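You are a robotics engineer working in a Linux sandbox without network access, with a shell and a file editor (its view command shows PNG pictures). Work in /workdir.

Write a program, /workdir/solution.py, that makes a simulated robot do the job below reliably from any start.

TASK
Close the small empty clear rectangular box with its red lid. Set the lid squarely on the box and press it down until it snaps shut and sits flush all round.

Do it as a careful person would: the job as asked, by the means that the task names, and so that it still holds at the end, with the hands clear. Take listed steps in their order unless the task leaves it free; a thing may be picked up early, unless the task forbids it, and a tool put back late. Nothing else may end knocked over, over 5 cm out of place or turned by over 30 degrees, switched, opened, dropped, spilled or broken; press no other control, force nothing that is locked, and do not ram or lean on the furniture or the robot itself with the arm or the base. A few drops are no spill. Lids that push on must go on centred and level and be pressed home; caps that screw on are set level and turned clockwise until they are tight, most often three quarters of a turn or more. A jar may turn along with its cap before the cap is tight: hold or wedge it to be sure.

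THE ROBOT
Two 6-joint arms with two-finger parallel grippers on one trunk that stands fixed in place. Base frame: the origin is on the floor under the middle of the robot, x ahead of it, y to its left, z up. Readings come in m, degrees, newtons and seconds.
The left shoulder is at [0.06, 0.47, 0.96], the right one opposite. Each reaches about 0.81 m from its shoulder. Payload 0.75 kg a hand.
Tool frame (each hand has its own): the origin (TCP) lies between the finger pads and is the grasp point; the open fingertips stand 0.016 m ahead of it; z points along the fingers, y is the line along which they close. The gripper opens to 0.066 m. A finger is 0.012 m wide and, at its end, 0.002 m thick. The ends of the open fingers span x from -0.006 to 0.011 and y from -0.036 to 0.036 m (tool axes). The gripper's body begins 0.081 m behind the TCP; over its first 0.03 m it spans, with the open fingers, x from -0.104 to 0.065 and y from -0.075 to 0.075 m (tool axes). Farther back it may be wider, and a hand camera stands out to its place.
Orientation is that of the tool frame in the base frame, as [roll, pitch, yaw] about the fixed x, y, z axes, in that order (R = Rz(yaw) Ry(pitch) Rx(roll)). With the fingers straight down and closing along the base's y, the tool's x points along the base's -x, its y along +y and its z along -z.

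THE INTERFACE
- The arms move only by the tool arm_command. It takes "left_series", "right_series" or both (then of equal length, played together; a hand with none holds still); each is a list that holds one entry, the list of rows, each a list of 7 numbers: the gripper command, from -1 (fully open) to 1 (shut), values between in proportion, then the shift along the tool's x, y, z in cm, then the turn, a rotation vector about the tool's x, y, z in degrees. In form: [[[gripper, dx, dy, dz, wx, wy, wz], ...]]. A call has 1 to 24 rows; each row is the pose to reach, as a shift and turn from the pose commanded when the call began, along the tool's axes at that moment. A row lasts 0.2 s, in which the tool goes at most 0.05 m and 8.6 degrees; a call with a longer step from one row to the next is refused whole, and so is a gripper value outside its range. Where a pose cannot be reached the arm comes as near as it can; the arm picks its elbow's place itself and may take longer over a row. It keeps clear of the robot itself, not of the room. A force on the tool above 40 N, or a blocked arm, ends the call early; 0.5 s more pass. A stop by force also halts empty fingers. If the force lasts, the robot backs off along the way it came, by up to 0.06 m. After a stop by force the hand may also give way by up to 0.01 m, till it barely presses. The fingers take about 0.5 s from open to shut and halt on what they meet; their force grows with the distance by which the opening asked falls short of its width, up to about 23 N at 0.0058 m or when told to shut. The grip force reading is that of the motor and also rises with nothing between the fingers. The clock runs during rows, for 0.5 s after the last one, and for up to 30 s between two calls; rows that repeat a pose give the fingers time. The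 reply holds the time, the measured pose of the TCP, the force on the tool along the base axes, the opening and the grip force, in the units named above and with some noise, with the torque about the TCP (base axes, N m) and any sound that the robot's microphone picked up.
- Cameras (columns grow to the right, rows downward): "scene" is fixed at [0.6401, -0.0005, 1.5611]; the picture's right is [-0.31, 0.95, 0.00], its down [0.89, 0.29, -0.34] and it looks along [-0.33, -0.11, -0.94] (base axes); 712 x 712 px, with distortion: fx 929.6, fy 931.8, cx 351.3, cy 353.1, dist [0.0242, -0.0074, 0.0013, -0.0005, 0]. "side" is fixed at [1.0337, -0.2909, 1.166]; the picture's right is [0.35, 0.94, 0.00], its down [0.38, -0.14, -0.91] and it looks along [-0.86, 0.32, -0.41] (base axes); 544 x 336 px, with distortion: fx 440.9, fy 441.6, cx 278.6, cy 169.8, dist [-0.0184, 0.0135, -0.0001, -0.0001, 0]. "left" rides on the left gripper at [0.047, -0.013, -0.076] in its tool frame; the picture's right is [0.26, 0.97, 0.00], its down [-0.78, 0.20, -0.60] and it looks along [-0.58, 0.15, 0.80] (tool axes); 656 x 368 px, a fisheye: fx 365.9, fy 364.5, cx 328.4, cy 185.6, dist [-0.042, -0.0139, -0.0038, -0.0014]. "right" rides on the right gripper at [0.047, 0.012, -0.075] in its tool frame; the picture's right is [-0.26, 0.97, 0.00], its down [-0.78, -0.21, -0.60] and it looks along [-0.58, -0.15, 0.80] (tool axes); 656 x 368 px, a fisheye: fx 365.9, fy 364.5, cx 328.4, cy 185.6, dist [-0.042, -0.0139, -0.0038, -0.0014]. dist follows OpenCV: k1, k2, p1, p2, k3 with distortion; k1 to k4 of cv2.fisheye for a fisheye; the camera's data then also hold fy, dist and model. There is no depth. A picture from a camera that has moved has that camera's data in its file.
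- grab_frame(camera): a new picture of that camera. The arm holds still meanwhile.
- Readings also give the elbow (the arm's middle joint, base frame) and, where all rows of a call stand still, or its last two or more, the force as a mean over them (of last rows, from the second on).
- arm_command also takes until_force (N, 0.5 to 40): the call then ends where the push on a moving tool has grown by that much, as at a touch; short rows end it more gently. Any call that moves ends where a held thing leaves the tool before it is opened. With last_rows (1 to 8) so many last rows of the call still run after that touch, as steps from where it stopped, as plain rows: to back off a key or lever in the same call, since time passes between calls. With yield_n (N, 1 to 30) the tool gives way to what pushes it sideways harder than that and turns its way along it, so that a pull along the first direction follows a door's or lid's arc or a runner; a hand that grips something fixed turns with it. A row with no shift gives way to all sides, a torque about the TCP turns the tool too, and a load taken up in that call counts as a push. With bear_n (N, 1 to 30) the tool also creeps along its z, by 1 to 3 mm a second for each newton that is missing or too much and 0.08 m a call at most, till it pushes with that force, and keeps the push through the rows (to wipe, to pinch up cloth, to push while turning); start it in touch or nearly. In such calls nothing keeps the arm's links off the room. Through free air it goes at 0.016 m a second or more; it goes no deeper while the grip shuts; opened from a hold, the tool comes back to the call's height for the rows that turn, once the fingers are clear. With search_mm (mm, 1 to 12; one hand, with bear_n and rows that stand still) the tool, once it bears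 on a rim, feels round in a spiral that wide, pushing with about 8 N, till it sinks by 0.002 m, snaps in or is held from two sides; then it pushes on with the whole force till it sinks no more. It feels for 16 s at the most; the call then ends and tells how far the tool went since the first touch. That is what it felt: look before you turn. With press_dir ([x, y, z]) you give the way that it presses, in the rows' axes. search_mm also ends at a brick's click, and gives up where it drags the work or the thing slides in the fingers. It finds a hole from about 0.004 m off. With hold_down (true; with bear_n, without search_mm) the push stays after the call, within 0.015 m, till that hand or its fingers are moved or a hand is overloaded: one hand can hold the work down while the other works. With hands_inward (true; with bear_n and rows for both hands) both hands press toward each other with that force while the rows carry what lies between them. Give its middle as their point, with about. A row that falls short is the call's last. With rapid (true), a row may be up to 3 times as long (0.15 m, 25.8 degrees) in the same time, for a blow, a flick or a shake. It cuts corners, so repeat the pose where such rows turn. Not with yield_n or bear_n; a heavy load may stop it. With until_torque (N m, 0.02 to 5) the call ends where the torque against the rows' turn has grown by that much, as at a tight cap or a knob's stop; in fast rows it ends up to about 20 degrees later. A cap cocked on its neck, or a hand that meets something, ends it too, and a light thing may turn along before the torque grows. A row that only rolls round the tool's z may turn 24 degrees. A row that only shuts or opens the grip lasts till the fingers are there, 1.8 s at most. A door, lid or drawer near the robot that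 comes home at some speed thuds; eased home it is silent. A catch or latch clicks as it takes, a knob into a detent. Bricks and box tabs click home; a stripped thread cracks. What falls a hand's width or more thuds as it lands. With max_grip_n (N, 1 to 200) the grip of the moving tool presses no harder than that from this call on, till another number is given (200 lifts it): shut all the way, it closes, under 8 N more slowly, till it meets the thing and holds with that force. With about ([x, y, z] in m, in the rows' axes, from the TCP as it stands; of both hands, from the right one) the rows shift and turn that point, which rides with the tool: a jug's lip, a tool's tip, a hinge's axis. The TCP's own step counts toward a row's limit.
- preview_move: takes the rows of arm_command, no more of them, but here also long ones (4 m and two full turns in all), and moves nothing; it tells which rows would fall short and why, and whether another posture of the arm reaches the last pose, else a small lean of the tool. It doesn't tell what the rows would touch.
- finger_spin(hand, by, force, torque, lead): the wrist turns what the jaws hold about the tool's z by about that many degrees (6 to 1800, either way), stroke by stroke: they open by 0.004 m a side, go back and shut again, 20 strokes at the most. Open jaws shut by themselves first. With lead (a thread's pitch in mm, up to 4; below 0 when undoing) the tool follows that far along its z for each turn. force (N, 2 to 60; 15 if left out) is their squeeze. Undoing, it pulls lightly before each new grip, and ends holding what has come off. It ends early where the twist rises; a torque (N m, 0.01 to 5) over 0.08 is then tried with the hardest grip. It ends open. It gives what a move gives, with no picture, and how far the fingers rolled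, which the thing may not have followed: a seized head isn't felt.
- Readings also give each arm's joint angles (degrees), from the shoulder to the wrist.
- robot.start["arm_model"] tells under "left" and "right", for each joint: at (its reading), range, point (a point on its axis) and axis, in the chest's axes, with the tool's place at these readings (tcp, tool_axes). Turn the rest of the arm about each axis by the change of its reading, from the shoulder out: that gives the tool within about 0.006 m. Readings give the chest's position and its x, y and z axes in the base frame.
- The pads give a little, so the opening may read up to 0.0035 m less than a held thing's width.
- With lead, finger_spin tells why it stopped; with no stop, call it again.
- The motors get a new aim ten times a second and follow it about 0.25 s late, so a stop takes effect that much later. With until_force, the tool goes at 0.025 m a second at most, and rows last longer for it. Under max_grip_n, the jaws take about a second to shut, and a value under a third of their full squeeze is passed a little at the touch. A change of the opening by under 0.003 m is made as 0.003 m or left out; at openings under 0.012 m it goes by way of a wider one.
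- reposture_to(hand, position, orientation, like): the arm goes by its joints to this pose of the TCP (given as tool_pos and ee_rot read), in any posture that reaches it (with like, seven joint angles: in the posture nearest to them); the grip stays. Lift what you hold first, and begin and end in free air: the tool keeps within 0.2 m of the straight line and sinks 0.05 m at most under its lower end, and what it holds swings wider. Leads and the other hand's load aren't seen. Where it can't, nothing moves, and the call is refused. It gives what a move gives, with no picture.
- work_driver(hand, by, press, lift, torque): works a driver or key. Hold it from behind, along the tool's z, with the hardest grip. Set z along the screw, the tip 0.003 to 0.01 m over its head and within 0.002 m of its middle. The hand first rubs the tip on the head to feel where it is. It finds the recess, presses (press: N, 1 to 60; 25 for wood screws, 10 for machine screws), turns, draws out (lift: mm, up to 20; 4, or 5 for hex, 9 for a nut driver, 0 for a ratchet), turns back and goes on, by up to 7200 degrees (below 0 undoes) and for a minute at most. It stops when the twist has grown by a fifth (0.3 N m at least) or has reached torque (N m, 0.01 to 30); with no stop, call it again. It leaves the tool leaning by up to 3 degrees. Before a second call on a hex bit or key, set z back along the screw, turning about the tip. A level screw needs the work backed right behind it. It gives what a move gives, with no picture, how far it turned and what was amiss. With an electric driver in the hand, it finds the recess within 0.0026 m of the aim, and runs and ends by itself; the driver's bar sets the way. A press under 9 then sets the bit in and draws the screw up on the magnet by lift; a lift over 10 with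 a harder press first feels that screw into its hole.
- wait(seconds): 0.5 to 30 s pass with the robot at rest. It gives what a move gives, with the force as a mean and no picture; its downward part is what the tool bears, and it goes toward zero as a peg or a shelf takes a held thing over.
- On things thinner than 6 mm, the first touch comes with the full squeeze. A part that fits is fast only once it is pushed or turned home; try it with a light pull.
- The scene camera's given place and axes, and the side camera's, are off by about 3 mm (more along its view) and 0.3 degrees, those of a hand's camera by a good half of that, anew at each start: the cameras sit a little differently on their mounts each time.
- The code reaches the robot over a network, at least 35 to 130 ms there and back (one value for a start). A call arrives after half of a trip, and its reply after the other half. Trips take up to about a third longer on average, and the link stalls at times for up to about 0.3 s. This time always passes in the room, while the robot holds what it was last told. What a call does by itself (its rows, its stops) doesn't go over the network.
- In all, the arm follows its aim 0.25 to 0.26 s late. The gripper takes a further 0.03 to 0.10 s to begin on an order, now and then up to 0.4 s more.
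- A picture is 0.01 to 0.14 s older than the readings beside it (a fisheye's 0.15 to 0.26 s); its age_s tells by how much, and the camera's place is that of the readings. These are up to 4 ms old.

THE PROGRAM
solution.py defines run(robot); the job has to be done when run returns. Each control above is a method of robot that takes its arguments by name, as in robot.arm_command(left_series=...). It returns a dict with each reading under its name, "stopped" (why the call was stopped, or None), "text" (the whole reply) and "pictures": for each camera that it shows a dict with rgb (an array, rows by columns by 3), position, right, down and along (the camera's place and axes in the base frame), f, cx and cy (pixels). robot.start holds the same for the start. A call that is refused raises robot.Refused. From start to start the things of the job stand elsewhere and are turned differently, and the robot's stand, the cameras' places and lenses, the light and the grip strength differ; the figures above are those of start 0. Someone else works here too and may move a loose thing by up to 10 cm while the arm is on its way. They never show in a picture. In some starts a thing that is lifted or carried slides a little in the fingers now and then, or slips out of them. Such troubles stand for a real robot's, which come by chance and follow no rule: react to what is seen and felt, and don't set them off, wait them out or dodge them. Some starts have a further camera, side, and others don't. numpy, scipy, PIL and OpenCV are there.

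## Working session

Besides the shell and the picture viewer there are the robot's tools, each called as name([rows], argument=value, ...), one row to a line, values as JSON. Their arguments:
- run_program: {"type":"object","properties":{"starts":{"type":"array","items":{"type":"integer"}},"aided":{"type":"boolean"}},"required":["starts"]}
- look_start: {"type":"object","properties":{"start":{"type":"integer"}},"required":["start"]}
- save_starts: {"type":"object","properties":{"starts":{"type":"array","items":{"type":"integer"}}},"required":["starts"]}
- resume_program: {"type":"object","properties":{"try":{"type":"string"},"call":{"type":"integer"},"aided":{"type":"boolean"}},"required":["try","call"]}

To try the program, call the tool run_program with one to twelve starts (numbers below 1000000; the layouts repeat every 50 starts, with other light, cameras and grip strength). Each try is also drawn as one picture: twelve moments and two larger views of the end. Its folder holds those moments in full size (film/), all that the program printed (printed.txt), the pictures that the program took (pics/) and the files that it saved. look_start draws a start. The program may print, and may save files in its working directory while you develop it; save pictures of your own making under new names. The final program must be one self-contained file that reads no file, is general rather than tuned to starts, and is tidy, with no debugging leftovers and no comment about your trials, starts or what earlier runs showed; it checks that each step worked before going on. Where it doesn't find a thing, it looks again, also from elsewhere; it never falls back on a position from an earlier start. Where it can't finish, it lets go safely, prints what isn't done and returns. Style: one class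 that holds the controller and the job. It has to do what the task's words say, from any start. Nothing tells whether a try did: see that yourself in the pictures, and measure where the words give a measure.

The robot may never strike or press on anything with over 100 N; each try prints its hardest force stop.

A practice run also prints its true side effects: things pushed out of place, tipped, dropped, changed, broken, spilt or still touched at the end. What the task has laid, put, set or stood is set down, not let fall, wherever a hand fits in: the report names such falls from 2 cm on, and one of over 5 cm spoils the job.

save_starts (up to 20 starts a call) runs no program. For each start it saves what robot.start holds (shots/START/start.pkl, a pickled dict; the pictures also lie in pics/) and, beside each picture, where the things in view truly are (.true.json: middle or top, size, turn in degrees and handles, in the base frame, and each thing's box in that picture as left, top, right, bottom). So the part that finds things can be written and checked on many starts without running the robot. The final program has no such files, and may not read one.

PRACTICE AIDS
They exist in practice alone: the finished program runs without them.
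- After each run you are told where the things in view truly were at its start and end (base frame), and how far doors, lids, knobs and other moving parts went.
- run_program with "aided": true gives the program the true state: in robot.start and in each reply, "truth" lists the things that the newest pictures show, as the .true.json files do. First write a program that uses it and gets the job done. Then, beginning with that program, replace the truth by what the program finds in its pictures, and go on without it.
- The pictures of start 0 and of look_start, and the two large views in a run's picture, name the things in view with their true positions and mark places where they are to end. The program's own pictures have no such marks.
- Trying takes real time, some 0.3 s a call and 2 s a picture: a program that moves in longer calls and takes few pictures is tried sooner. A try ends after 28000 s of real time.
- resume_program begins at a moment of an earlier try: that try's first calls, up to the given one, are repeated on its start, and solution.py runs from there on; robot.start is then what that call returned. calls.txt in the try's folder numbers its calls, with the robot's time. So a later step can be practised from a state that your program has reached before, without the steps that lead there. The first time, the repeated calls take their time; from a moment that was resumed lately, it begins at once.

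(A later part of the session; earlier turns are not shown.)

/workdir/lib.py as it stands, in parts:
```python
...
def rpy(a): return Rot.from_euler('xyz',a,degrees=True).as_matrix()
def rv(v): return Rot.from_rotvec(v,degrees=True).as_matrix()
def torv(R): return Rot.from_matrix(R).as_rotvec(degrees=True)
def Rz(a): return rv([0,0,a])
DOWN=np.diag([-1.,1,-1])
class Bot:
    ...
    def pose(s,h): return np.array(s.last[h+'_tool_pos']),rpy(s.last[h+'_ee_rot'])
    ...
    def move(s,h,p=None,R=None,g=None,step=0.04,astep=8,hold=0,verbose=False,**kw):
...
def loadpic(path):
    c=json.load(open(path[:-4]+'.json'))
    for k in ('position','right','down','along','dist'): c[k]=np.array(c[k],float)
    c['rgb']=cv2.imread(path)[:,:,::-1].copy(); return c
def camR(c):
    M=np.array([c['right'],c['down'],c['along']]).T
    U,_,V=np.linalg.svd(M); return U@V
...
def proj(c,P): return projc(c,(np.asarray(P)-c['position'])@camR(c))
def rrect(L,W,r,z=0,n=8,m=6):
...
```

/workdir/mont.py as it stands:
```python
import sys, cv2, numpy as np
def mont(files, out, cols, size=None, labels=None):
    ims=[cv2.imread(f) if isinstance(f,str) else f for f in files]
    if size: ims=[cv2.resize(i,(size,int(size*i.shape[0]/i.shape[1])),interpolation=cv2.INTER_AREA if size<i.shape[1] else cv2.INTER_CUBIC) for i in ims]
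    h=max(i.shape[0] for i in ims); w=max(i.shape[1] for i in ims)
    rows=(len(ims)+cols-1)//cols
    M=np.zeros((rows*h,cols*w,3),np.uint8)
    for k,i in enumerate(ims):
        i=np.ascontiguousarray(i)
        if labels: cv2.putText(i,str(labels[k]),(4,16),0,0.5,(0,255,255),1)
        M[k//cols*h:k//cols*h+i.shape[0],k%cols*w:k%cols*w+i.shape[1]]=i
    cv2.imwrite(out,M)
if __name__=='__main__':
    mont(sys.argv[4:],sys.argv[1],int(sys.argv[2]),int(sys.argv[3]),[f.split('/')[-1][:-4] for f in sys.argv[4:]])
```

View /workdir/v/a.png

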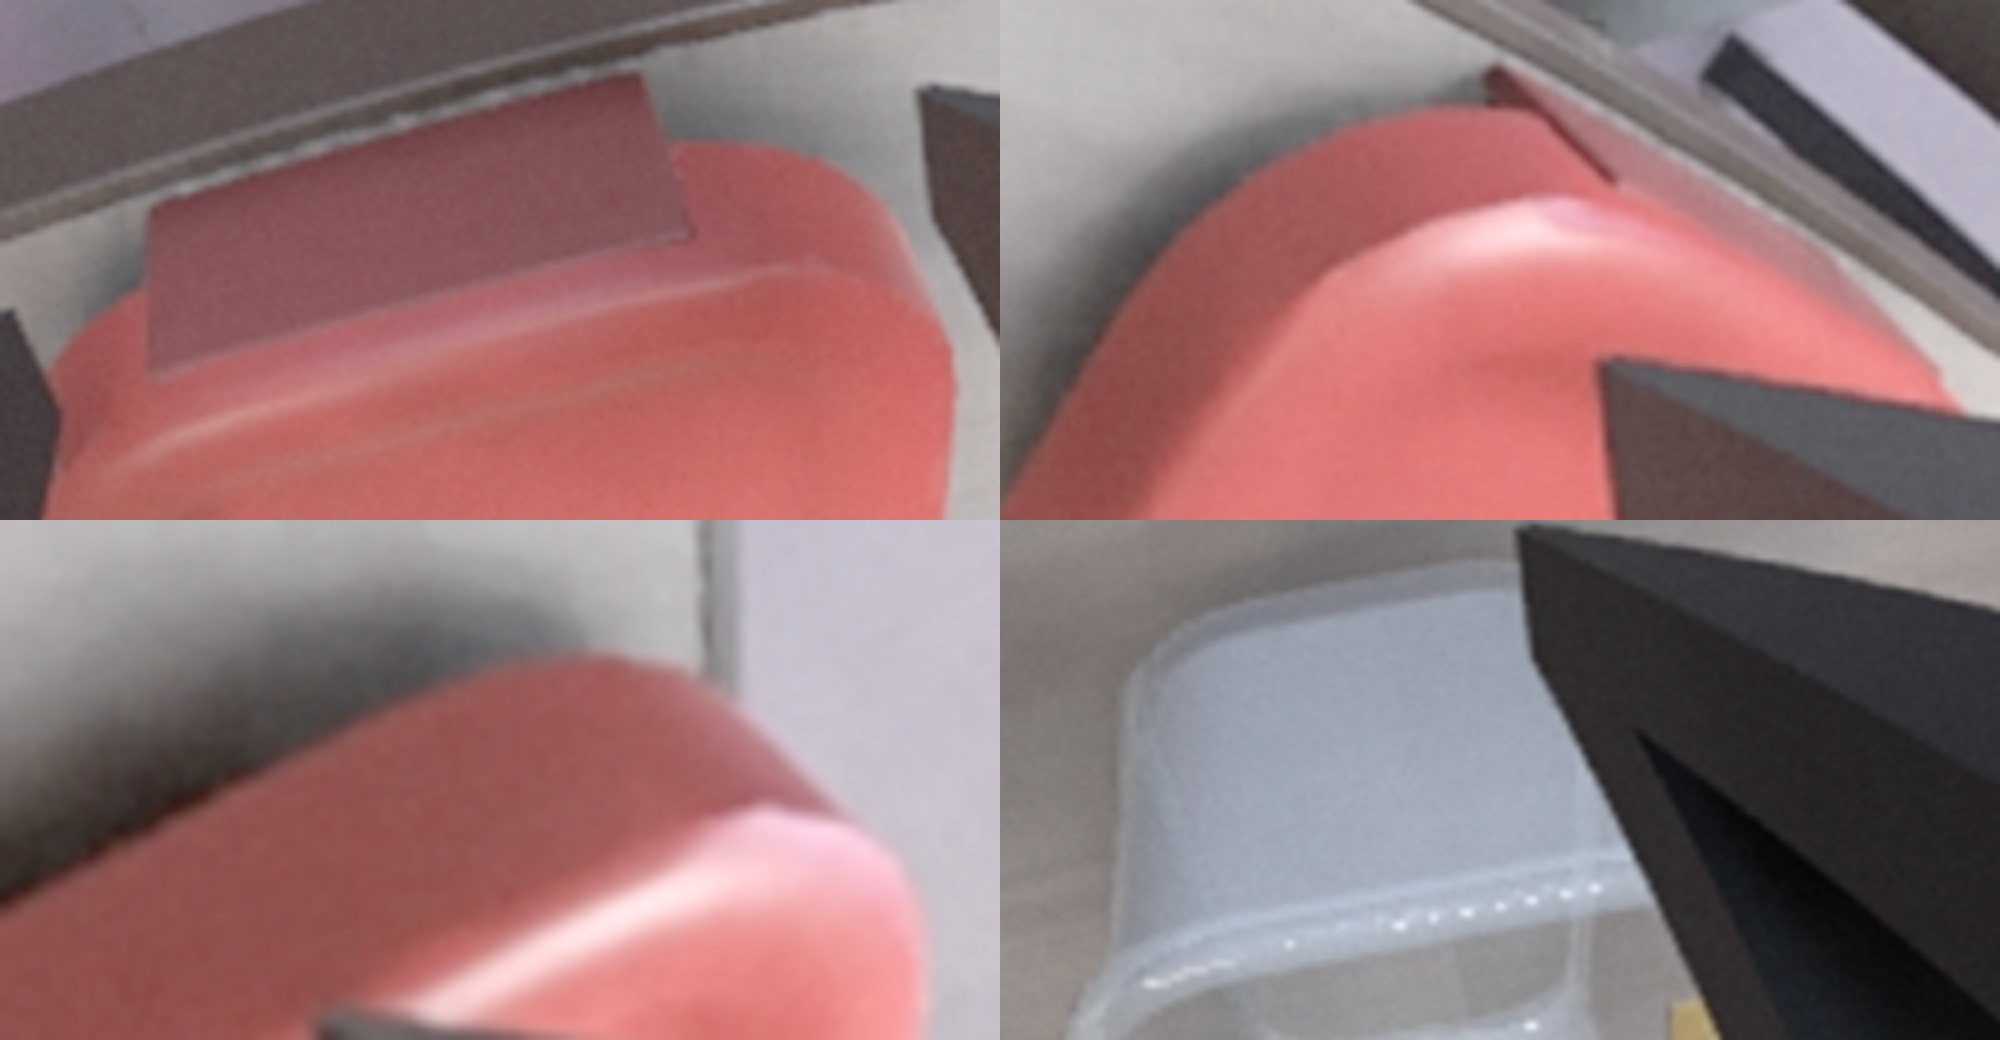

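```bash
cd /workdir; cat > vis.py <<'E'
from lib import *
from scipy.ndimage import map_coordinates
from scipy.spatial import ConvexHull
SH=dict(L=0.170,W=0.098,r=0.026,H=0.017,e=0.004,ez=0.004,tx=0.0865,tw=0.025,tz=0.012)
def lid_parts(s=None):
    s=s or SH
    rings=[rrect(s['L'],s['W'],s['r'],0,10,0)]
    for a in np.radians([0,30,60,90]):
        i=s['e']*(1-np.cos(a)); z=s['H']-s['ez']*(1-np.sin(a))
        rings.append(rrect(s['L']-2*i,s['W']-2*i,s['r']-i,z,10,0))
    parts=[np.vstack(rings)]
    for g in (1,-1):
        parts.append(np.array([[g*x,y,z] for x in (s['tx']-0.002,s['tx']) for y in (-s['tw'],s['tw']) for z in (-0.010,s['tz'])]))
    return parts
def silhouette(parts,eye,step=0.004):
    """eye in lid frame -> list of (part,i,j,t), points, outward 3D normals"""
    w=-eye/np.linalg.norm(eye); a=np.cross(w,[0.3,0.5,0.81]); a/=np.linalg.norm(a); b=np.cross(w,a)
    flat=lambda P:np.c_[(P-eye)@a,(P-eye)@b]/((P-eye)@w)[:,None]
    hulls=[ConvexHull(flat(P)) for P in parts]
    out=[];N=[];idx=[]
    for k,(P,h) in enumerate(zip(parts,hulls)):
        v=h.vertices; A=P[v]; B=P[np.roll(v,-1)]
        ln=np.linalg.norm(np.cross(B-A,(A-eye)/np.linalg.norm(A-eye,axis=1)[:,None]),axis=1); cum=np.r_[0,np.cumsum(ln)]
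        s=np.arange(step/2,cum[-1],step if k==0 else step/2); i=np.searchsorted(cum,s)-1; t=(s-cum[i])/ln[i]
        Q=A[i]+(B[i]-A[i])*t[:,None]
        n=np.cross(B[i]-A[i],Q-eye); n/=np.linalg.norm(n,axis=1)[:,None]
        n*=np.sign(np.sum(n*(Q-P.mean(0)),1))[:,None]
        keep=np.ones(len(Q),bool)
        for m,o in enumerate(hulls):
            if m!=k: keep&=(flat(Q+n*0.0005)@o.equations[:,:2].T+o.equations[:,2]).max(1)>0
        out.append(Q[keep]); N.append(n[keep]); idx+= [(k,v[x],v[(x+1)%len(v)],y) for x,y in zip(i[keep],t[keep])]
    return np.vstack(out),np.vstack(N),idx
def sample(img,uv):
    sh=uv.shape[:-1]; m=uv.reshape(-1,uv.shape[-2],2).astype(np.float32)
    return cv2.remap(img,m[...,0],m[...,1],cv2.INTER_LINEAR,borderMode=cv2.BORDER_REPLICATE).reshape(sh+img.shape[2:])
def prep(c):
    if 'f32' not in c:
        c['f32']=cv2.GaussianBlur(c['rgb'].astype(np.float32),(0,0),0.6)
        f=c['f32']; c['red']=(f[...,0]-f[...,1])/(f[...,0]+f[...,1]+25)
        c['R']=camR(c)
    return c
def find_edges(c,uv,n,reach):
    s=np.arange(-reach-4,reach+4.01,0.5)
    pts=uv[:,None]+n[:,None]*s[None,:,None]
    red=sample(c['red'],pts); col=sample(c['f32'],pts)
    h,w=c['red'].shape
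    drop=red[:,4:-12]-red[:,12:-4]           # 2 px inside minus 2 px outside
    inside=red[:,2:-14]; outside=red[:,14:-2]
    sc=np.where((inside>0.13)&(outside<0.16),drop,0)*(1-0.3*np.abs(s[8:-8])/reach)
    k=sc.argmax(1); r=np.arange(len(uv)); ok=sc[r,k]>0.06; k=k+8
    win=col[r[:,None],k[:,None]+np.arange(-6,7)]
    ci,co=win[:,:2].mean(1),win[:,-2:].mean(1); d=ci-co
    a=np.clip(np.sum((win-co[:,None])*d[:,None],2)/(np.sum(d*d,1)[:,None]+1e-6),-0.1,1.1)
    off=s[k]+(a.sum(1)-6.5)*0.5
    e=uv+n*off[:,None]
    ok&=(e[:,0]>3)&(e[:,0]<w-4)&(e[:,1]>3)&(e[:,1]<h-4)
    dark=co.max(1)<0.4*np.median(ci[ok,0]) if ok.any() else ok
    return e,ok&~dark,ok&dark
def fit_lid(c,p,R,reaches=(25,15,8,5,3,3),parts=None,prior=(0.02,10),use_dark=False,info=None):
    prep(c); parts=parts or lid_parts(); p=np.array(p,float); p0,R0=p.copy(),R.copy()
    for reach in reaches:
        Q,N,idx=silhouette(parts,R.T@(c['position']-p))
        uv=proj(c,Q@R.T+p); n=proj(c,(Q+N*1e-4)@R.T+p)-uv; n/=np.linalg.norm(n,axis=1)[:,None]
        e,ok,dk=find_edges(c,uv,n,reach)
        if use_dark and reach<=5: ok=ok|dk
        if ok.sum()<10: return None
        for it in range(3):
            f=lambda x:np.sum((proj(c,Q[ok]@(rv(x[3:])@R).T+p+x[:3]*1e-3)-e[ok])*n[ok],1)
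            r=f(np.zeros(6)); J=np.array([(f(np.eye(6)[i]*0.01)-r)/0.01 for i in range(6)]).T
            sg=max(0.4,reach/5); w=1/(1+(r/sg)**2)/ (0.5*sg/0.4)**2
            P=np.diag([1/(prior[0]*1e3)**2]*3+[1/prior[1]**2]*3); x0=np.r_[(p-p0)*1e3,torv(R@R0.T)]
            Hs=J.T@(J*w[:,None])+P
            x=-np.linalg.solve(Hs,J.T@(w*r)+P@x0); p=p+x[:3]*1e-3; R=rv(x[3:])@R
    r=f(np.zeros(6))
    if info is not None: info.update(uv=proj(c,Q@R.T+p),e=e,ok=ok,n=n,idx=idx,r=r,good=int((np.abs(r)<1).sum()),tot=len(Q),sd=np.sqrt(np.diag(np.linalg.inv(Hs))),mad=np.median(np.abs(r)))
    return p,R
def overlay(c,info,k=2):
    im=cv2.resize(c['rgb'][:,:,::-1],None,fx=k,fy=k,interpolation=cv2.INTER_CUBIC)
    for u,e,o in zip(info['uv'],info['e'],info['ok']):
        cv2.circle(im,tuple(np.round((u+.5)*k-.5).astype(int).tolist()),1,(0,255,0) if o else (255,0,0),-1)
    return im
E
cat > t2.py <<'E'
from vis import *; from mont import mont; import glob, vis
from scipy.optimize import least_squares
items=[]
for f in sorted(glob.glob('runs/005_start2/pics/*right.png'))[:10]+sorted(glob.glob('runs/003_start2/pics/*right.png'))[1:]:
    items.append([loadpic(f),np.array([0.46,-0.177,0.73]),Rz(-135),f,1])
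for s in range(0,30,2):
  for cam in ('scene','right'):
    f=f'shots/{s}/pics/000_{cam}.png'
    t=[t for t in json.load(open(f[:-4]+'.true.json'))['things'] if t['name']=='lid']
    if t: items.append([loadpic(f),np.r_[t[0]['centre'][:2],0.73],Rz(t[0]['yaw']),f,0])
for it in items: it.append((it[1].copy(),it[2].copy()))
keys=['L','W','r','e','ez','tx','tw','H']
for rnd in range(4):
    data=[]
    for it in items:
        inf={}; res=fit_lid(it[0],it[1],it[2],info=inf,reaches=(25,15,8,5,3,3) if rnd==0 else (4,3),prior=(0.02,10) if 'right' in it[3] else (0.002,0.5))
        if res is None or inf['good']<50: continue
        it[1],it[2]=res; data.append((it,inf))
    def resid(x):
        s=dict(SH); s.update({k:SH[k]+v*1e-3 for k,v in zip(keys,x)}); parts=lid_parts(s); out=[]
        for m,(it,inf) in enumerate(data):
            y=x[len(keys)+6*m:][:6]; ok=inf['ok']
            I=np.array(inf['idx'])[ok]; allp=np.vstack(parts); o=np.r_[0,np.cumsum([len(p) for p in parts])][I[:,0].astype(int)]
            Q=allp[o+I[:,1].astype(int)]*(1-I[:,3:])+allp[o+I[:,2].astype(int)]*I[:,3:]
            p=it[1]+y[:3]*1e-3; R=rv(y[3:])@it[2]
            out.append(np.sum((proj(it[0],Q@R.T+p)-inf['e'][ok])*inf['n'][ok],1))
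            sg=(10,5) if 'right' in it[3] else (3,0.4)
            out.append(0.4*np.r_[(p-it[5][0])*1e3/sg[0],torv(R@it[5][1].T)/sg[1]])
        out.append(np.array([(s['W']-0.098)*1e3*3]))
        return np.concatenate(out)
    x=np.zeros(len(keys)+6*len(data))
    from scipy.sparse import lil_matrix
    nr=len(resid(x)); S=lil_matrix((nr,len(x))); S[:,:len(keys)]=1; a=0
    for m,(it,inf) in enumerate(data):
        k=inf['ok'].sum()+6; S[a:a+k,len(keys)+6*m:len(keys)+6*m+6]=1; a+=k
    sol=least_squares(resid,x,loss='cauchy',f_scale=0.5,jac_sparsity=S,diff_step=None,max_nfev=30)
    for k,v in zip(keys,sol.x): SH[k]+=v*1e-3
    for m,(it,inf) in enumerate(data):
        y=sol.x[len(keys)+6*m:][:6]; it[1]=it[1]+y[:3]*1e-3; it[2]=rv(y[3:])@it[2]
    print({k:round(v*1e3,2) for k,v in SH.items()},np.median(np.abs(sol.fun)))
for it,inf in data: print(it[3],(it[1]-it[5][0])*1e3,torv(it[2]@it[5][1].T),inf['good'],inf['tot'],round(inf['mad'],2),np.round(inf['sd'],1))
mont([overlay(it[0],inf,1) for it,inf in data[:12]],'v/a.png',3)
E
time python3 t2.py
```

```text
{'L': np.float64(170.4), 'W': np.float64(98.22), 'r': np.float64(27.81), 'H': np.float64(16.83), 'e': np.float64(4.0), 'ez': np.float64(4.08), 'tx': np.float64(86.32), 'tw': np.float64(24.99), 'tz': 12.0} 0.1555790520727476
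{'L': np.float64(171.07), 'W': np.float64(98.51), 'r': np.float64(29.0), 'H': np.float64(16.59), 'e': np.float64(4.05), 'ez': np.float64(4.23), 'tx': np.float64(86.12), 'tw': np.float64(25.02), 'tz': 12.0} 0.13034601317418376
{'L': np.float64(171.53), 'W': np.float64(98.67), 'r': np.float64(29.68), 'H': np.float64(16.42), 'e': np.float64(4.05), 'ez': np.float64(4.19), 'tx': np.float64(85.99), 'tw': np.float64(25.01), 'tz': 12.0} 0.11339553436185386
{'L': np.float64(171.79), 'W': np.float64(98.73), 'r': np.float64(30.01), 'H': np.float64(16.36), 'e': np.float64(4.08), 'ez': np.float64(4.12), 'tx': np.float64(85.88), 'tw': np.float64(25.0), 'tz': 12.0} 0.10221779678152365
runs/005_start2/pics/000_right.png [-0.3982 18.0044  1.5715] [2.6876 0.2134 1.633 ] 110 137 0.07 [0.4 0.2 1.3 1.1 1.3 0.2]
runs/005_start2/pics/002_right.png [-0.7035 10.551   3.8128] [ 1.8937 -0.3618  1.3614] 102 129 0.14 [0.1 0.1 0.2 0.3 0.3 0.1]
runs/005_start2/pics/004_right.png [ 3.8777 -4.1341  6.3286] [-0.4835 -2.2453 -0.1752] 81 107 0.15 [0.2 0.2 0.1 0.1 0.2 0.1]
runs/005_start2/pics/007_right.png [ 4.0338 -5.7452  5.7029] [-0.596  -2.0918 -0.3245] 82 106 0.17 [0.2 0.2 0.1 0.1 0.2 0.1]
runs/005_start2/pics/009_right.png [2.7827 2.7224 4.816 ] [ 1.4319 -2.2295  0.6063] 80 121 0.17 [0.2 0.3 0.3 0.2 0.1 0.3]
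runs/005_start2/pics/011_right.png [-0.4868  7.1889  0.4923] [ 2.7459 -1.5393  1.5845] 54 107 0.1 [0.3 0.3 0.2 0.3 0.2 0.7]
runs/005_start2/pics/014_right.png [-2.456   7.874   1.7764] [ 1.9884 -1.3224  1.4807] 94 144 0.1 [0.1 0.1 0.2 0.3 0.2 0.1]
runs/005_start2/pics/016_right.png [-0.6498 10.081   1.7331] [2.9927 0.1161 1.387 ] 103 141 0.07 [0.1 0.2 0.6 0.4 0.8 0.2]
runs/005_start2/pics/019_right.png [-7.2634  8.4402 -0.3401] [1.2096 0.7639 1.4612] 69 122 0.17 [0.4 0.2 0.5 0.2 0.4 0.2]
runs/005_start2/pics/021_right.png [-0.2826 13.1553  2.5217] [2.0108 0.2383 1.4585] 81 143 0.07 [0.3 0.2 0.3 0.4 0.5 0.1]
runs/003_start2/pics/002_right.png [ 1.7148 11.8961 -0.6851] [ 2.4079 -0.4448  2.3807] 77 148 0.05 [0.3 0.4 0.4 0.7 0.6 0.2]
runs/003_start2/pics/004_right.png [-1.0418  7.8442 -2.8736] [ 2.3306 -0.4541  1.4049] 61 140 0.08 [0.5 0.4 0.2 0.4 0.4 0.2]
runs/003_start2/pics/008_right.png [-3.7533  5.5904  4.5362] [ 2.0154 -1.0946  1.1545] 96 120 0.12 [0.1 0.1 0.2 0.2 0.3 0.1]
runs/003_start2/pics/013_right.png [-2.4527  6.9264  0.8775] [ 3.4148 -0.3082  2.2074] 65 138 0.09 [0.3 0.2 0.4 0.4 0.3 0.2]
shots/0/pics/000_scene.png [ -4.2934   2.1702 -10.4613] [ 0.2423 -0.1265 -0.2065] 129 162 0.1 [0.1 0.2 0.9 0.5 0.5 0.1]
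shots/0/pics/000_right.png [-2.7927  2.2779 -6.9768] [0.3957 1.1422 0.4785] 127 131 0.11 [0.8 0.2 1.1 0.3 0.5 0.3]
shots/2/pics/000_scene.png [ 3.3133 -6.1746 -3.0832] [-0.084  -0.5607 -0.0034] 134 170 0.1 [0.1 0.2 0.8 0.5 0.5 0.1]
shots/2/pics/000_right.png [-0.3982 18.0044  1.5715] [2.6876 0.2134 1.633 ] 110 137 0.07 [0.4 0.2 1.3 1.1 1.3 0.2]
shots/4/pics/000_scene.png [10.6487 -2.3848 -6.6071] [-1.1296 -0.4206 -0.4477] 117 163 0.1 [0.5 0.2 1.1 0.4 0.4 0.2]
shots/4/pics/000_right.png [15.9214 -1.3728  2.4004] [-3.419  -1.4226 -0.5727] 113 134 0.11 [0.6 0.1 1.1 0.5 0.8 0.3]
shots/6/pics/000_scene.png [  0.7189   3.0736 -11.1726] [-0.4292  0.2158  0.0685] 140 172 0.1 [0.1 0.1 0.7 0.5 0.5 0.1]
shots/6/pics/000_right.png [ 2.5302  4.7418 -0.3108] [-6.5092 -7.5388  0.4027] 66 132 0.14 [0.3 0.4 2.  1.7 2.1 0.3]
shots/8/pics/000_scene.png [-4.2905 -5.2408 -0.9506] [ 0.0299 -0.2659  0.197 ] 95 164 0.1 [0.8 0.3 1.7 0.4 0.4 0.3]
shots/8/pics/000_right.png [23.0254 -3.7975  8.9036] [-4.6266 -3.4349  4.5963] 134 136 0.09 [0.6 0.3 0.8 0.4 0.5 0.4]
shots/10/pics/000_scene.png [  0.9725  -2.3089 -13.1133] [-0.6279 -0.8282  0.3641] 133 170 0.1 [0.5 0.4 1.1 0.4 0.4 0.3]
shots/10/pics/000_right.png [  3.829  -14.8539  -3.1492] [-2.5098 -0.4933 -0.7528] 135 137 0.09 [0.4 0.2 0.7 0.4 0.5 0.3]
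shots/12/pics/000_scene.png [ 4.9482 -1.765  -9.4358] [-1.8113 -0.4539 -0.5451] 153 163 0.09 [0.4 0.1 0.9 0.4 0.4 0.2]
shots/12/pics/000_right.png [ 2.2387 -0.4377 -2.9625] [ 0.269  -1.0764  0.0572] 93 133 0.1 [0.3 0.2 0.9 1.7 1.  0.3]
shots/14/pics/000_scene.png [-7.2584  3.4604 -7.3524] [0.2415 0.5257 0.0225] 97 158 0.23 [0.2 0.2 1.7 0.5 0.5 0.2]
shots/14/pics/000_right.png [16.3558 -7.7051 -0.7428] [-1.183  -0.605  -1.5467] 136 140 0.11 [0.2 0.1 0.7 0.8 0.6 0.1]
shots/16/pics/000_scene.png [ 3.431  -3.427  -7.8204] [-1.3548 -1.2147 -0.2133] 166 173 0.11 [0.3 0.2 0.7 0.3 0.4 0.2]
shots/16/pics/000_right.png [ 0.3223 -3.9152 -4.9732] [-1.248  -0.1005 -1.499 ] 93 132 0.1 [0.4 0.2 0.9 1.2 0.8 0.2]
shots/18/pics/000_scene.png [-0.4721  0.7868 -4.2225] [0.8683 0.0055 0.2918] 107 174 0.11 [0.7 0.3 1.5 0.4 0.4 0.2]
shots/18/pics/000_right.png [ 17.0464 -28.1239   0.7332] [-5.415  -2.0208  0.3702] 139 140 0.1 [0.4 0.3 0.8 0.5 0.6 0.4]
shots/20/pics/000_scene.png [-12.3503  -2.2962 -13.9689] [-0.0649  0.0559  0.1905] 175 176 0.13 [0.2 0.1 1.  0.5 0.5 0.2]
shots/20/pics/000_right.png [-6.6379  3.3019 -7.6831] [ 1.0152  0.0596 -3.0111] 136 138 0.08 [0.4 0.3 0.7 0.4 0.5 0.4]
shots/22/pics/000_scene.png [-0.6956 -1.6112 -6.7561] [0.4432 0.4664 0.0222] 128 162 0.15 [0.1 0.2 0.8 0.5 0.5 0.1]
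shots/22/pics/000_right.png [-4.1991 -3.3426 -9.9812] [-1.7353  1.198  -1.7421] 119 136 0.16 [0.6 0.2 1.  0.4 0.6 0.3]
shots/24/pics/000_scene.png [ 1.9199  0.2727 -4.6084] [-0.5415  0.7615 -0.4572] 123 163 0.06 [0.4 0.2 1.2 0.5 0.4 0.2]
shots/24/pics/000_right.png [ -3.3526 -14.3338  -9.2936] [-1.7485  1.8184 -0.8113] 116 128 0.1 [0.6 0.1 0.9 0.3 0.5 0.3]
shots/26/pics/000_scene.png [ 7.6444  0.571  -8.0626] [-1.2008 -0.2853 -0.664 ] 145 161 0.07 [0.5 0.2 1.  0.4 0.4 0.2]
shots/26/pics/000_right.png [ 12.0711 -15.9152  -5.6679] [-1.8966 -1.5659 -0.1489] 117 132 0.11 [0.7 0.2 1.2 0.5 0.7 0.3]
shots/28/pics/000_scene.png [ 0.7715 -2.5949  1.715 ] [ 0.219  -0.5437  0.5328] 97 168 0.14 [0.8 0.5 1.4 0.4 0.4 0.3]
shots/28/pics/000_right.png [ -0.8314 -25.6304  -7.1548] [-1.762   0.5454 -4.6242] 113 135 0.08 [0.5 0.3 0.8 0.3 0.5 0.4]
real	0m21.216s
user	0m20.849s
sys	0m0.387s
```

View /workdir/v/a.png

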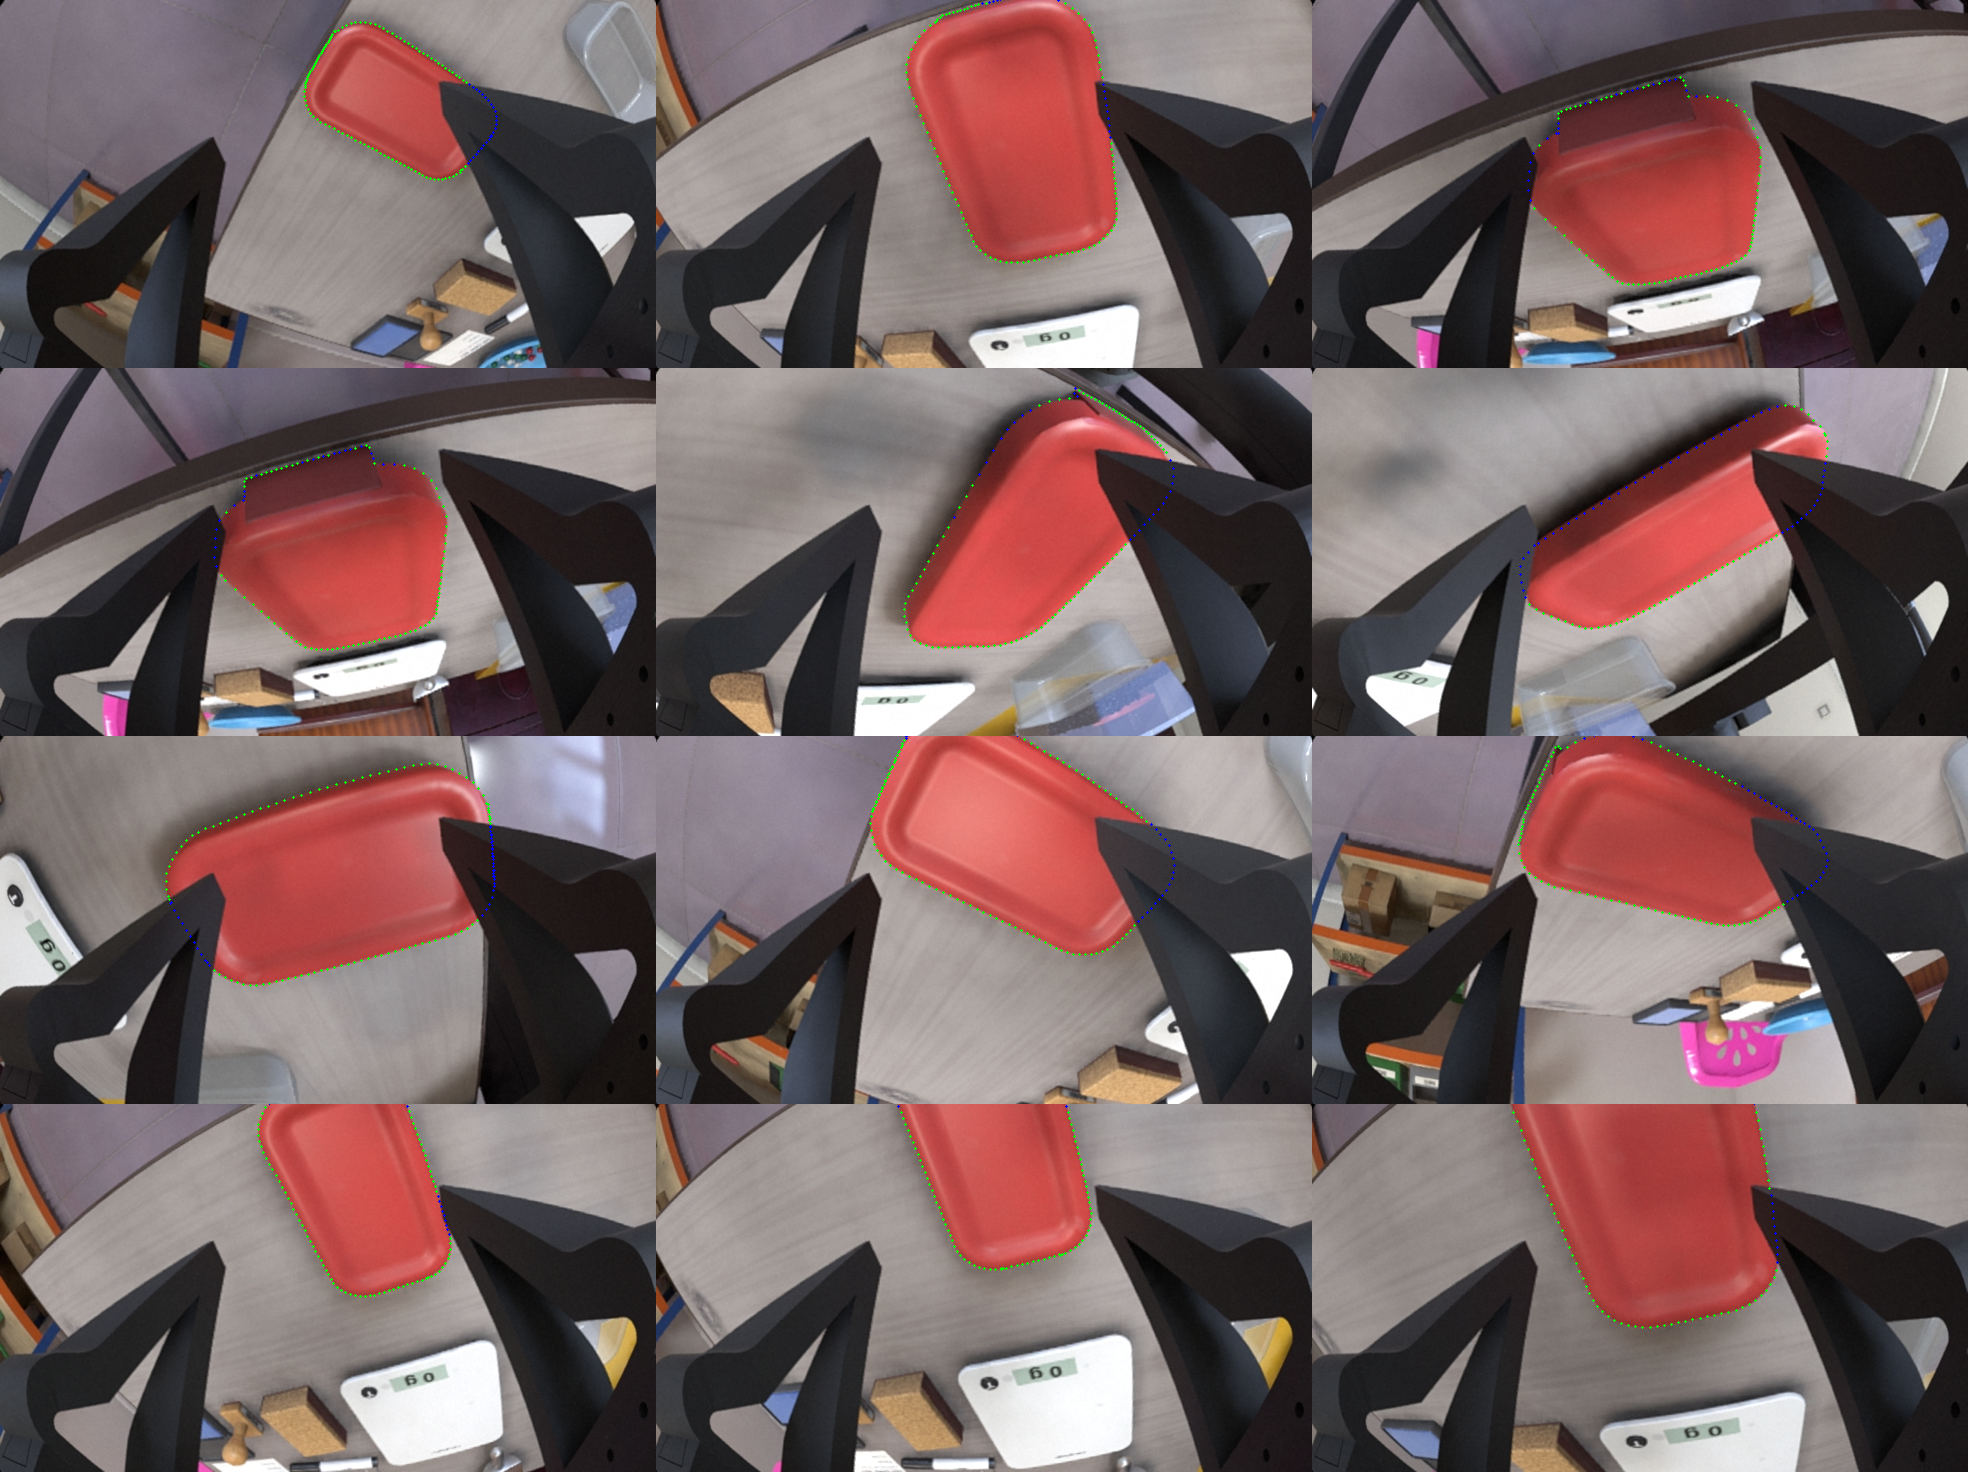

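```bash
cd /workdir; python3 - <<'E'
import re
s=open('vis.py').read()
s=s.replace("SH=dict(L=0.170,W=0.098,r=0.026,H=0.017,e=0.004,ez=0.004,tx=0.0865,tw=0.025,tz=0.012)","SH=dict(L=0.1703,W=0.098,r=0.0295,H=0.0166,e=0.004,ez=0.004,tx=0.0853,tw=0.025,tz=0.012,tb=-0.010,tx2=0.0853,tp=0.0)")
s=s.replace("rings=[rrect(s['L'],s['W'],s['r'],0,10,0)]","rings=[rrect(s['L']+2*s['tp'],s['W']+2*s['tp'],s['r']+s['tp'],0,10,0)]")
s=s.replace("[[g*x,y,z] for x in (s['tx']-0.002,s['tx']) for y in (-s['tw'],s['tw']) for z in (-0.010,s['tz'])]","[[g*(x+d),y,z] for d in (-0.002,0) for y in (-s['tw'],s['tw']) for x,z in ((s['tx'],s['tb']),(s['tx2'],s['tz']))]")
open('vis.py','w').write(s)
s=open('t2.py').read()
s=s.replace("keys=['L','W','r','e','ez','tx','tw','H']","keys=['L','W','r','e','ez','tx','tw','H','tb','tx2','tp']")
s=s.replace("out.append(np.array([(s['W']-0.098)*1e3*3]))","out.append(np.array([(s['W']+s['L']+4*max(s['tp'],0)-0.268)*1e3*30]))")
a=s.index("    from scipy.sparse"); b=s.index("    for k,v in zip(keys,sol.x)")
s=s[:a]+'''    class sol: pass
    for _ in range(3):
        r=resid(x); J=np.zeros((len(r),len(x))); nk=len(keys)
        for i in range(nk): d=x.copy(); d[i]+=0.01; J[:,i]=(resid(d)-r)/0.01
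        for j in range(6):
            d=x.copy(); d[nk+j::6]+=0.01; dr=(resid(d)-r)/0.01; a=0
            for m,(it,inf) in enumerate(data):
                k=inf['ok'].sum()+6; J[a:a+k,nk+6*m+j]=dr[a:a+k]; a+=k
        w=1/(1+(r/0.4)**2); w[-1]=1
        Hs=J.T@(J*w[:,None])+np.eye(len(x))*1e-2
        x=x-np.linalg.solve(Hs,J.T@(w*r))
    sol.x=x; sol.fun=resid(x); print('sd',np.sqrt(np.diag(np.linalg.inv(Hs)))[:nk]*0.25)
'''+s[b:]
s=s.replace("round(v*1e3,2)","round(float(v*1e3),2)").replace("for it,inf in data: print","for it,inf in data[14::3]: print")
open('t2.py','w').write(s)
E
python3 t2.py
python3 -c "
import cv2,numpy as np
from mont import mont
def cr(f,x,y,w,h,k): 
    im=cv2.imread(f)[y:y+h,x:x+w]; im=(255*(im/255.)**0.5).astype(np.uint8); return cv2.resize(im,None,fx=k,fy=k,interpolation=cv2.INTER_CUBIC)
mont([cr('runs/005_start2/pics/023_right.png',130,120,140,140,6),cr('runs/005_start2/pics/002_right.png',420,60,140,140,6)],'v/a.png',2)
"
```

```text
sd [0.0251 0.0248 0.0388 0.2127 0.1804 0.0354 0.0313 0.1515 0.0848 0.028  0.0302]
{'L': 170.0, 'W': 98.0, 'r': 29.79, 'H': 16.92, 'e': 3.74, 'ez': 3.9, 'tx': 84.62, 'tw': 24.94, 'tz': 12.0, 'tb': -10.09, 'tx2': 85.15, 'tp': -0.22} 0.09270975753821828
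sd [0.0232 0.0228 0.0384 0.1998 0.172  0.0328 0.0325 0.1474 0.0852 0.0267 0.0283]
{'L': 170.0, 'W': 98.0, 'r': 29.88, 'H': 16.97, 'e': 3.41, 'ez': 3.67, 'tx': 84.44, 'tw': 24.93, 'tz': 12.0, 'tb': -10.11, 'tx2': 85.18, 'tp': -0.29} 0.08958692658027614
sd [0.0226 0.0222 0.0375 0.1933 0.1738 0.033  0.0339 0.147  0.0832 0.0269 0.027 ]
{'L': 169.96, 'W': 98.04, 'r': 29.95, 'H': 17.06, 'e': 3.3, 'ez': 3.76, 'tx': 84.28, 'tw': 24.95, 'tz': 12.0, 'tb': -10.19, 'tx2': 85.15, 'tp': -0.32} 0.09184293563878848
sd [0.0233 0.0229 0.0374 0.1804 0.1729 0.0332 0.0327 0.1428 0.0836 0.0267 0.0277]
{'L': 169.92, 'W': 98.08, 'r': 29.99, 'H': 17.06, 'e': 3.26, 'ez': 3.97, 'tx': 84.16, 'tw': 24.95, 'tz': 12.0, 'tb': -10.25, 'tx2': 85.08, 'tp': -0.36} 0.09211985395892072
shots/0/pics/000_scene.png [-4.2064  3.5826 -5.3421] [-0.0847  2.5356 -0.4629] 163 171 0.15 [0.1 0.2 0.6 0.4 0.5 0.1]
shots/2/pics/000_right.png [-2.2598 17.3798  3.3197] [ 3.368 -0.221  1.903] 118 143 0.06 [0.4 0.2 1.2 1.1 1.3 0.2]
shots/6/pics/000_scene.png [-0.5909  3.346  -3.3026] [ 0.0974 -0.6589  0.0724] 135 170 0.09 [0.2 0.1 0.8 0.5 0.5 0.1]
shots/8/pics/000_right.png [19.4821 -3.4129 12.2554] [-3.9455 -2.8426  4.6297] 129 131 0.09 [0.6 0.3 0.8 0.4 0.5 0.4]
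shots/12/pics/000_scene.png [ 0.6181 -1.0773  0.2122] [-0.0738 -0.3371 -0.1729] 150 160 0.1 [0.4 0.1 0.9 0.4 0.4 0.2]
shots/14/pics/000_right.png [14.5026 -7.214   1.3191] [-0.6928 -2.0019 -1.4063] 128 133 0.07 [0.2 0.2 0.7 0.9 0.6 0.2]
shots/18/pics/000_scene.png [-0.1413  1.6118 -4.2444] [ 0.0536 -0.4028  0.1865] 108 169 0.1 [0.7 0.3 1.4 0.4 0.4 0.2]
shots/20/pics/000_right.png [-9.9519  4.1174 -3.9951] [ 1.8765  0.5881 -2.8285] 141 143 0.06 [0.4 0.3 0.7 0.4 0.5 0.3]
shots/24/pics/000_scene.png [-0.3671  0.2341  1.9746] [ 0.1095 -0.0161 -0.2588] 122 159 0.09 [0.4 0.2 1.2 0.5 0.5 0.2]
shots/26/pics/000_right.png [  9.4156 -16.423   -3.0007] [-1.2692 -1.37   -0.0298] 115 131 0.12 [0.7 0.2 1.2 0.5 0.7 0.3]
```

View /workdir/v/a.png

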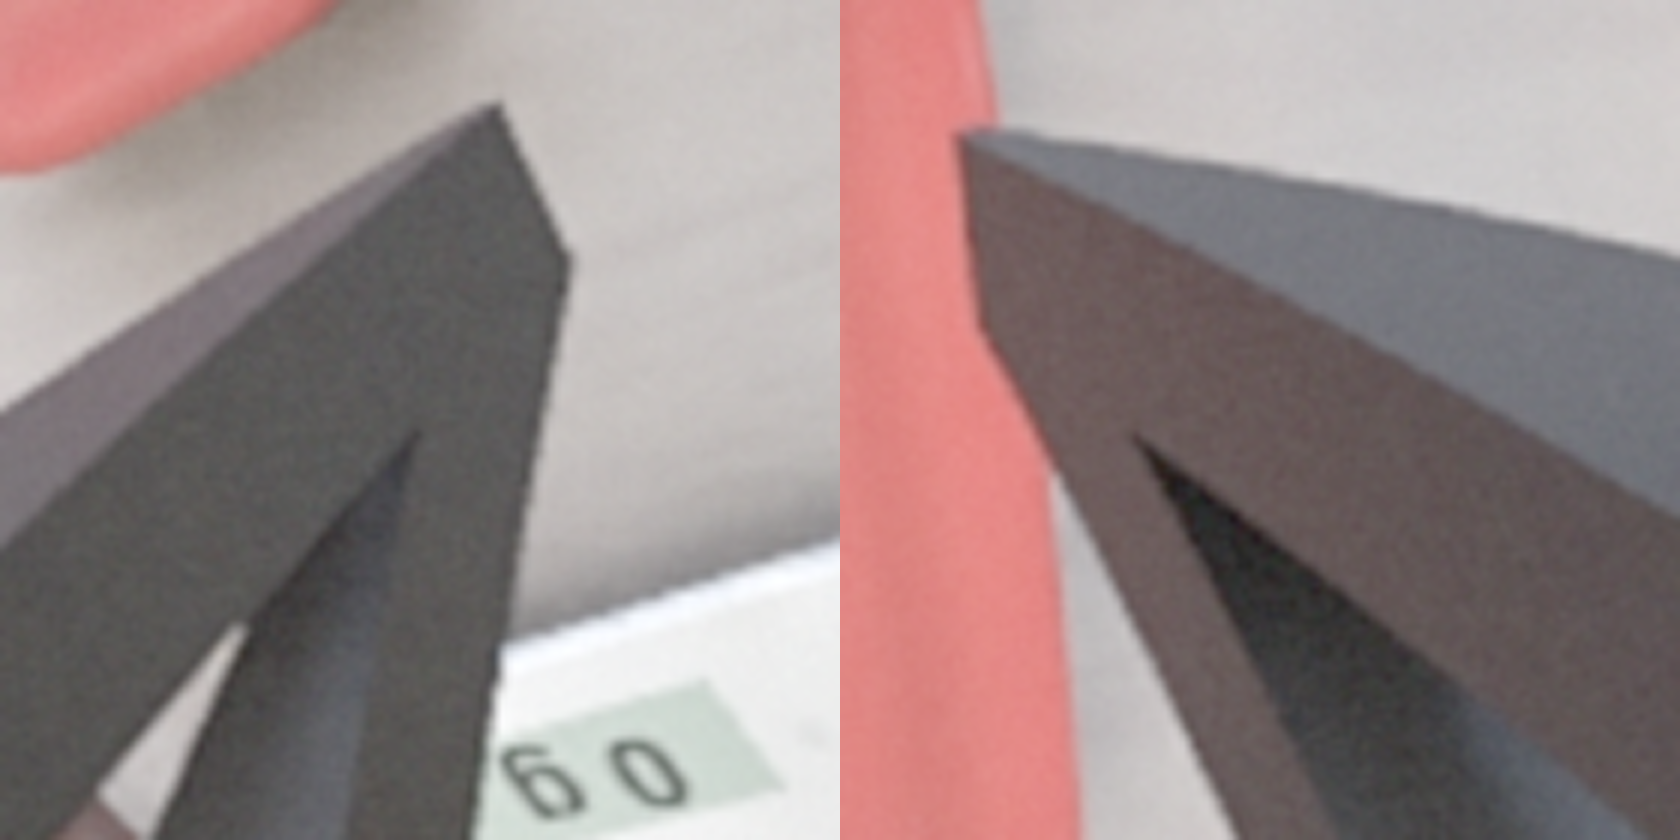

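```bash
cd /workdir; cat >> lib.py <<'E'
def rayc(c,uv):
    uv=np.asarray(uv,float).reshape(-1,1,2); K=np.array([[c['f'],0,c['cx']],[0,c['fy'],c['cy']],[0,0,1]])
    n=(cv2.fisheye.undistortPoints(uv,K,np.asarray(c['dist'],float)) if c['model']=='fisheye' else cv2.undistortPoints(uv,K,np.asarray(c['dist'],float))).reshape(-1,2)
    return np.c_[n,np.ones(len(n))]
def ray(c,uv): return rayc(c,uv)@camR(c).T
def onplane(c,uv,z):
    d=ray(c,uv); return c['position']+d*((z-c['position'][2])/d[:,2:])
E
cat > t3.py <<'E'
from lib import *
for s in (2,0,1,3,4,5):
  d=pickle.load(open(f'shots/{s}/start.pkl','rb'))
  for h in ('right','left'):
    c=d['pictures'][h]; T=rpy(d[h+'_ee_rot']); p=np.array(d[h+'_tool_pos'])
    print(s,h,T.T@(c['position']-p)*1e3,(T.T@camR(c)).T.ravel(),c['f'],c['rgb'].shape)
d=pickle.load(open(f'shots/2/start.pkl','rb')); h='right'
c=d['pictures'][h]; T=rpy(d[h+'_ee_rot']); p=np.array(d[h+'_tool_pos'])
o=T.T@(c['position']-p)
for uv,y in (((212.6,136.6),-.033),((224.9,162.9),-.033),((130+470/6,259.5),-.033),((130,120+527/6),-.033),((439.1,81.6),.033),((443.3,113.8),.033),((420+390/6,199.5),.033),((559.5,60+513/6),.033)):
    r=T.T@ray(c,[uv])[0]; print(uv,(o+r*(y-o[1])/r[1])*1e3)
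E
python3 t3.py
```

```text
2 right [ 47.1838  12.8336 -75.8639] [-0.2558  0.9667  0.0008 -0.7749 -0.2046 -0.598  -0.5779 -0.1536  0.8015] 365.9 (368, 656, 3)
2 left [ 46.7491 -10.9594 -75.674 ] [ 0.256   0.9667  0.0014 -0.7749  0.2061 -0.5976 -0.578   0.1519  0.8018] 365.9 (368, 656, 3)
0 right [ 46.9081  12.1517 -75.8611] [-0.2574  0.9663  0.0008 -0.7757 -0.2061 -0.5964 -0.5762 -0.1541  0.8027] 365.9 (368, 656, 3)
0 left [ 48.2082 -12.587  -76.1013] [ 0.2541  0.9672  0.0005 -0.7759  0.2042 -0.5969 -0.5774  0.1513  0.8023] 365.9 (368, 656, 3)
1 right [ 47.1069  12.3205 -75.7834] [-0.2553  0.9669  0.0004 -0.7767 -0.2049 -0.5957 -0.5758 -0.1524  0.8032] 365.9 (368, 656, 3)
1 left [ 47.7287 -13.1757 -75.7353] [ 0.2557  0.9668  0.0001 -0.7763  0.2053 -0.596  -0.5763  0.1523  0.8029] 365.9 (368, 656, 3)
3 right [ 47.106   12.8204 -75.7877] [-0.2572  0.9663 -0.0007 -0.7754 -0.2069 -0.5966 -0.5767 -0.1529  0.8025] 365.9 (368, 656, 3)
3 left [ 45.6965 -12.8052 -75.9639] [ 0.255   0.9669 -0.0001 -0.7758  0.2045 -0.5969 -0.5772  0.1523  0.8023] 365.9 (368, 656, 3)
4 right [ 47.7077  12.7524 -75.9597] [-0.2562  0.9666 -0.0007 -0.776  -0.2061 -0.5961 -0.5763 -0.1521  0.8029] 365.9 (368, 656, 3)
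4 left [ 47.0413 -10.9209 -75.6906] [ 0.2565  0.9665 -0.0007 -0.7754  0.2054 -0.5971 -0.577   0.1537  0.8021] 365.9 (368, 656, 3)
5 right [ 47.7632  12.1677 -75.8074] [-0.2548  0.967   0.0012 -0.777  -0.2039 -0.5955 -0.5756 -0.1527  0.8033] 365.9 (368, 656, 3)
5 left [ 48.0308 -11.4395 -76.0337] [ 0.2559  0.9667 -0.0001 -0.7765  0.2055 -0.5956 -0.5758  0.1525  0.8033] 365.9 (368, 656, 3)
(212.6, 136.6) [  7.6518 -33.      15.278 ]
(224.9, 162.9) [ -1.9446 -33.      15.1364]
(208.33333333333331, 259.5) [ -9.0746 -33.     -18.1394]
(130, 207.83333333333331) [ 18.6322 -33.     -30.1392]
(439.1, 81.6) [ 8.7121 33.     13.4744]
(443.3, 113.8) [-1.1398 33.     13.3533]
(485.0, 199.5) [ -4.5875  33.     -20.5599]
(559.5, 145.5) [ 24.8552  33.     -46.4789]
```

```bash
cd /workdir; sed -i "s/^SH=dict.*/SH=dict(L=0.170,W=0.098,r=0.030,H=0.017,e=0.0035,ez=0.0039,tx=0.0848,tw=0.025,tz=0.012,tb=-0.010,tx2=0.085,tp=0.0)/" vis.py
cat >> lib.py <<'E'
class Kin:
    def __init__(s,start,h):
        m=start['arm_model'][h]; use=[0,1,3,4,5,6]
        C=np.array(start['chest axes']).T; o=np.array(start['chest position'])
        C=np.eye(3); o=np.round(o,3)
        s.q0=np.array(m['at'])[use]; s.lim=np.array(m['range'])[use]
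        s.pt=np.array(m['point'])[use]@C.T+o; a=np.array(m['axis'])[use]@C.T; s.ax=a/np.linalg.norm(a,axis=1)[:,None]
        s.p0=C@np.array(m['tcp'])+o; U,_,V=np.linalg.svd(C@np.array(m['tool_axes']).T); s.R0=U@V
    def fk(s,q,jac=False):
        R=np.eye(3); t=np.zeros(3); A=[];P=[]
        for k in range(6):
            A.append(R@s.ax[k]); P.append(R@s.pt[k]+t)
            r=cv2.Rodrigues(s.ax[k]*math.radians(q[k]-s.q0[k]))[0]
            t=t+R@(s.pt[k]-r@s.pt[k]); R=R@r
        p=R@s.p0+t; R=R@s.R0
        if not jac: return p,R
        A=np.array(A); return p,R,np.vstack([np.cross(A,p-np.array(P)).T,A.T])
    def ik(s,p,R,q,n=30):
        q=np.array(q,float)
        for _ in range(n):
            pp,RR,J=s.fk(q,True); e=np.r_[p-pp,0.2*cv2.Rodrigues(R@RR.T)[0].ravel()]
            if np.linalg.norm(e)<1e-5: break
            J[3:]*=0.2
            d=np.degrees(J.T@np.linalg.solve(J@J.T+1e-5*np.eye(6),e)); d*=min(1,20/np.abs(d).max())
            q=np.clip(q+d,s.lim[:,0],s.lim[:,1])
        return q,np.linalg.norm(e)
def getq(rep,h): return np.array(rep[h+'_joint angles'])[[0,1,3,4,5,6]]
E
cat > solution.py <<'E'
import sys; sys.path.insert(0,'/workdir')
from lib import *
def run(robot):
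    b=Bot(robot); h='right'; K=Kin(robot.start,h)
    R=Rz(45)@rv([0,-30,0])@DOWN
    b.move(h,[0.5,-0.12,0.92],R,hold=2)
    qc,_=K.ik(*b.cmd[h],getq(b.last,h))
    print(qc,K.fk(getq(b.last,h))[0],b.pose(h)[0])
    for j in range(6):
        print('joint',j)
        for d in [1,2,2.3,2.6,2.9,2.4,1.9,1.4,0.9,0.4,0,-0.3,-0.6,-2,-2.2,-2.4,0]:
            q=qc.copy(); q[j]+=d
            b.move(h,*K.fk(q),hold=0)
            qm,_=K.ik(*b.pose(h),q)
            print(d,np.round(qm-qc,2),np.round(getq(b.last,h)-qc,1),b.last[h+'_wrist_force'])
E
```

```text
(no output)
```

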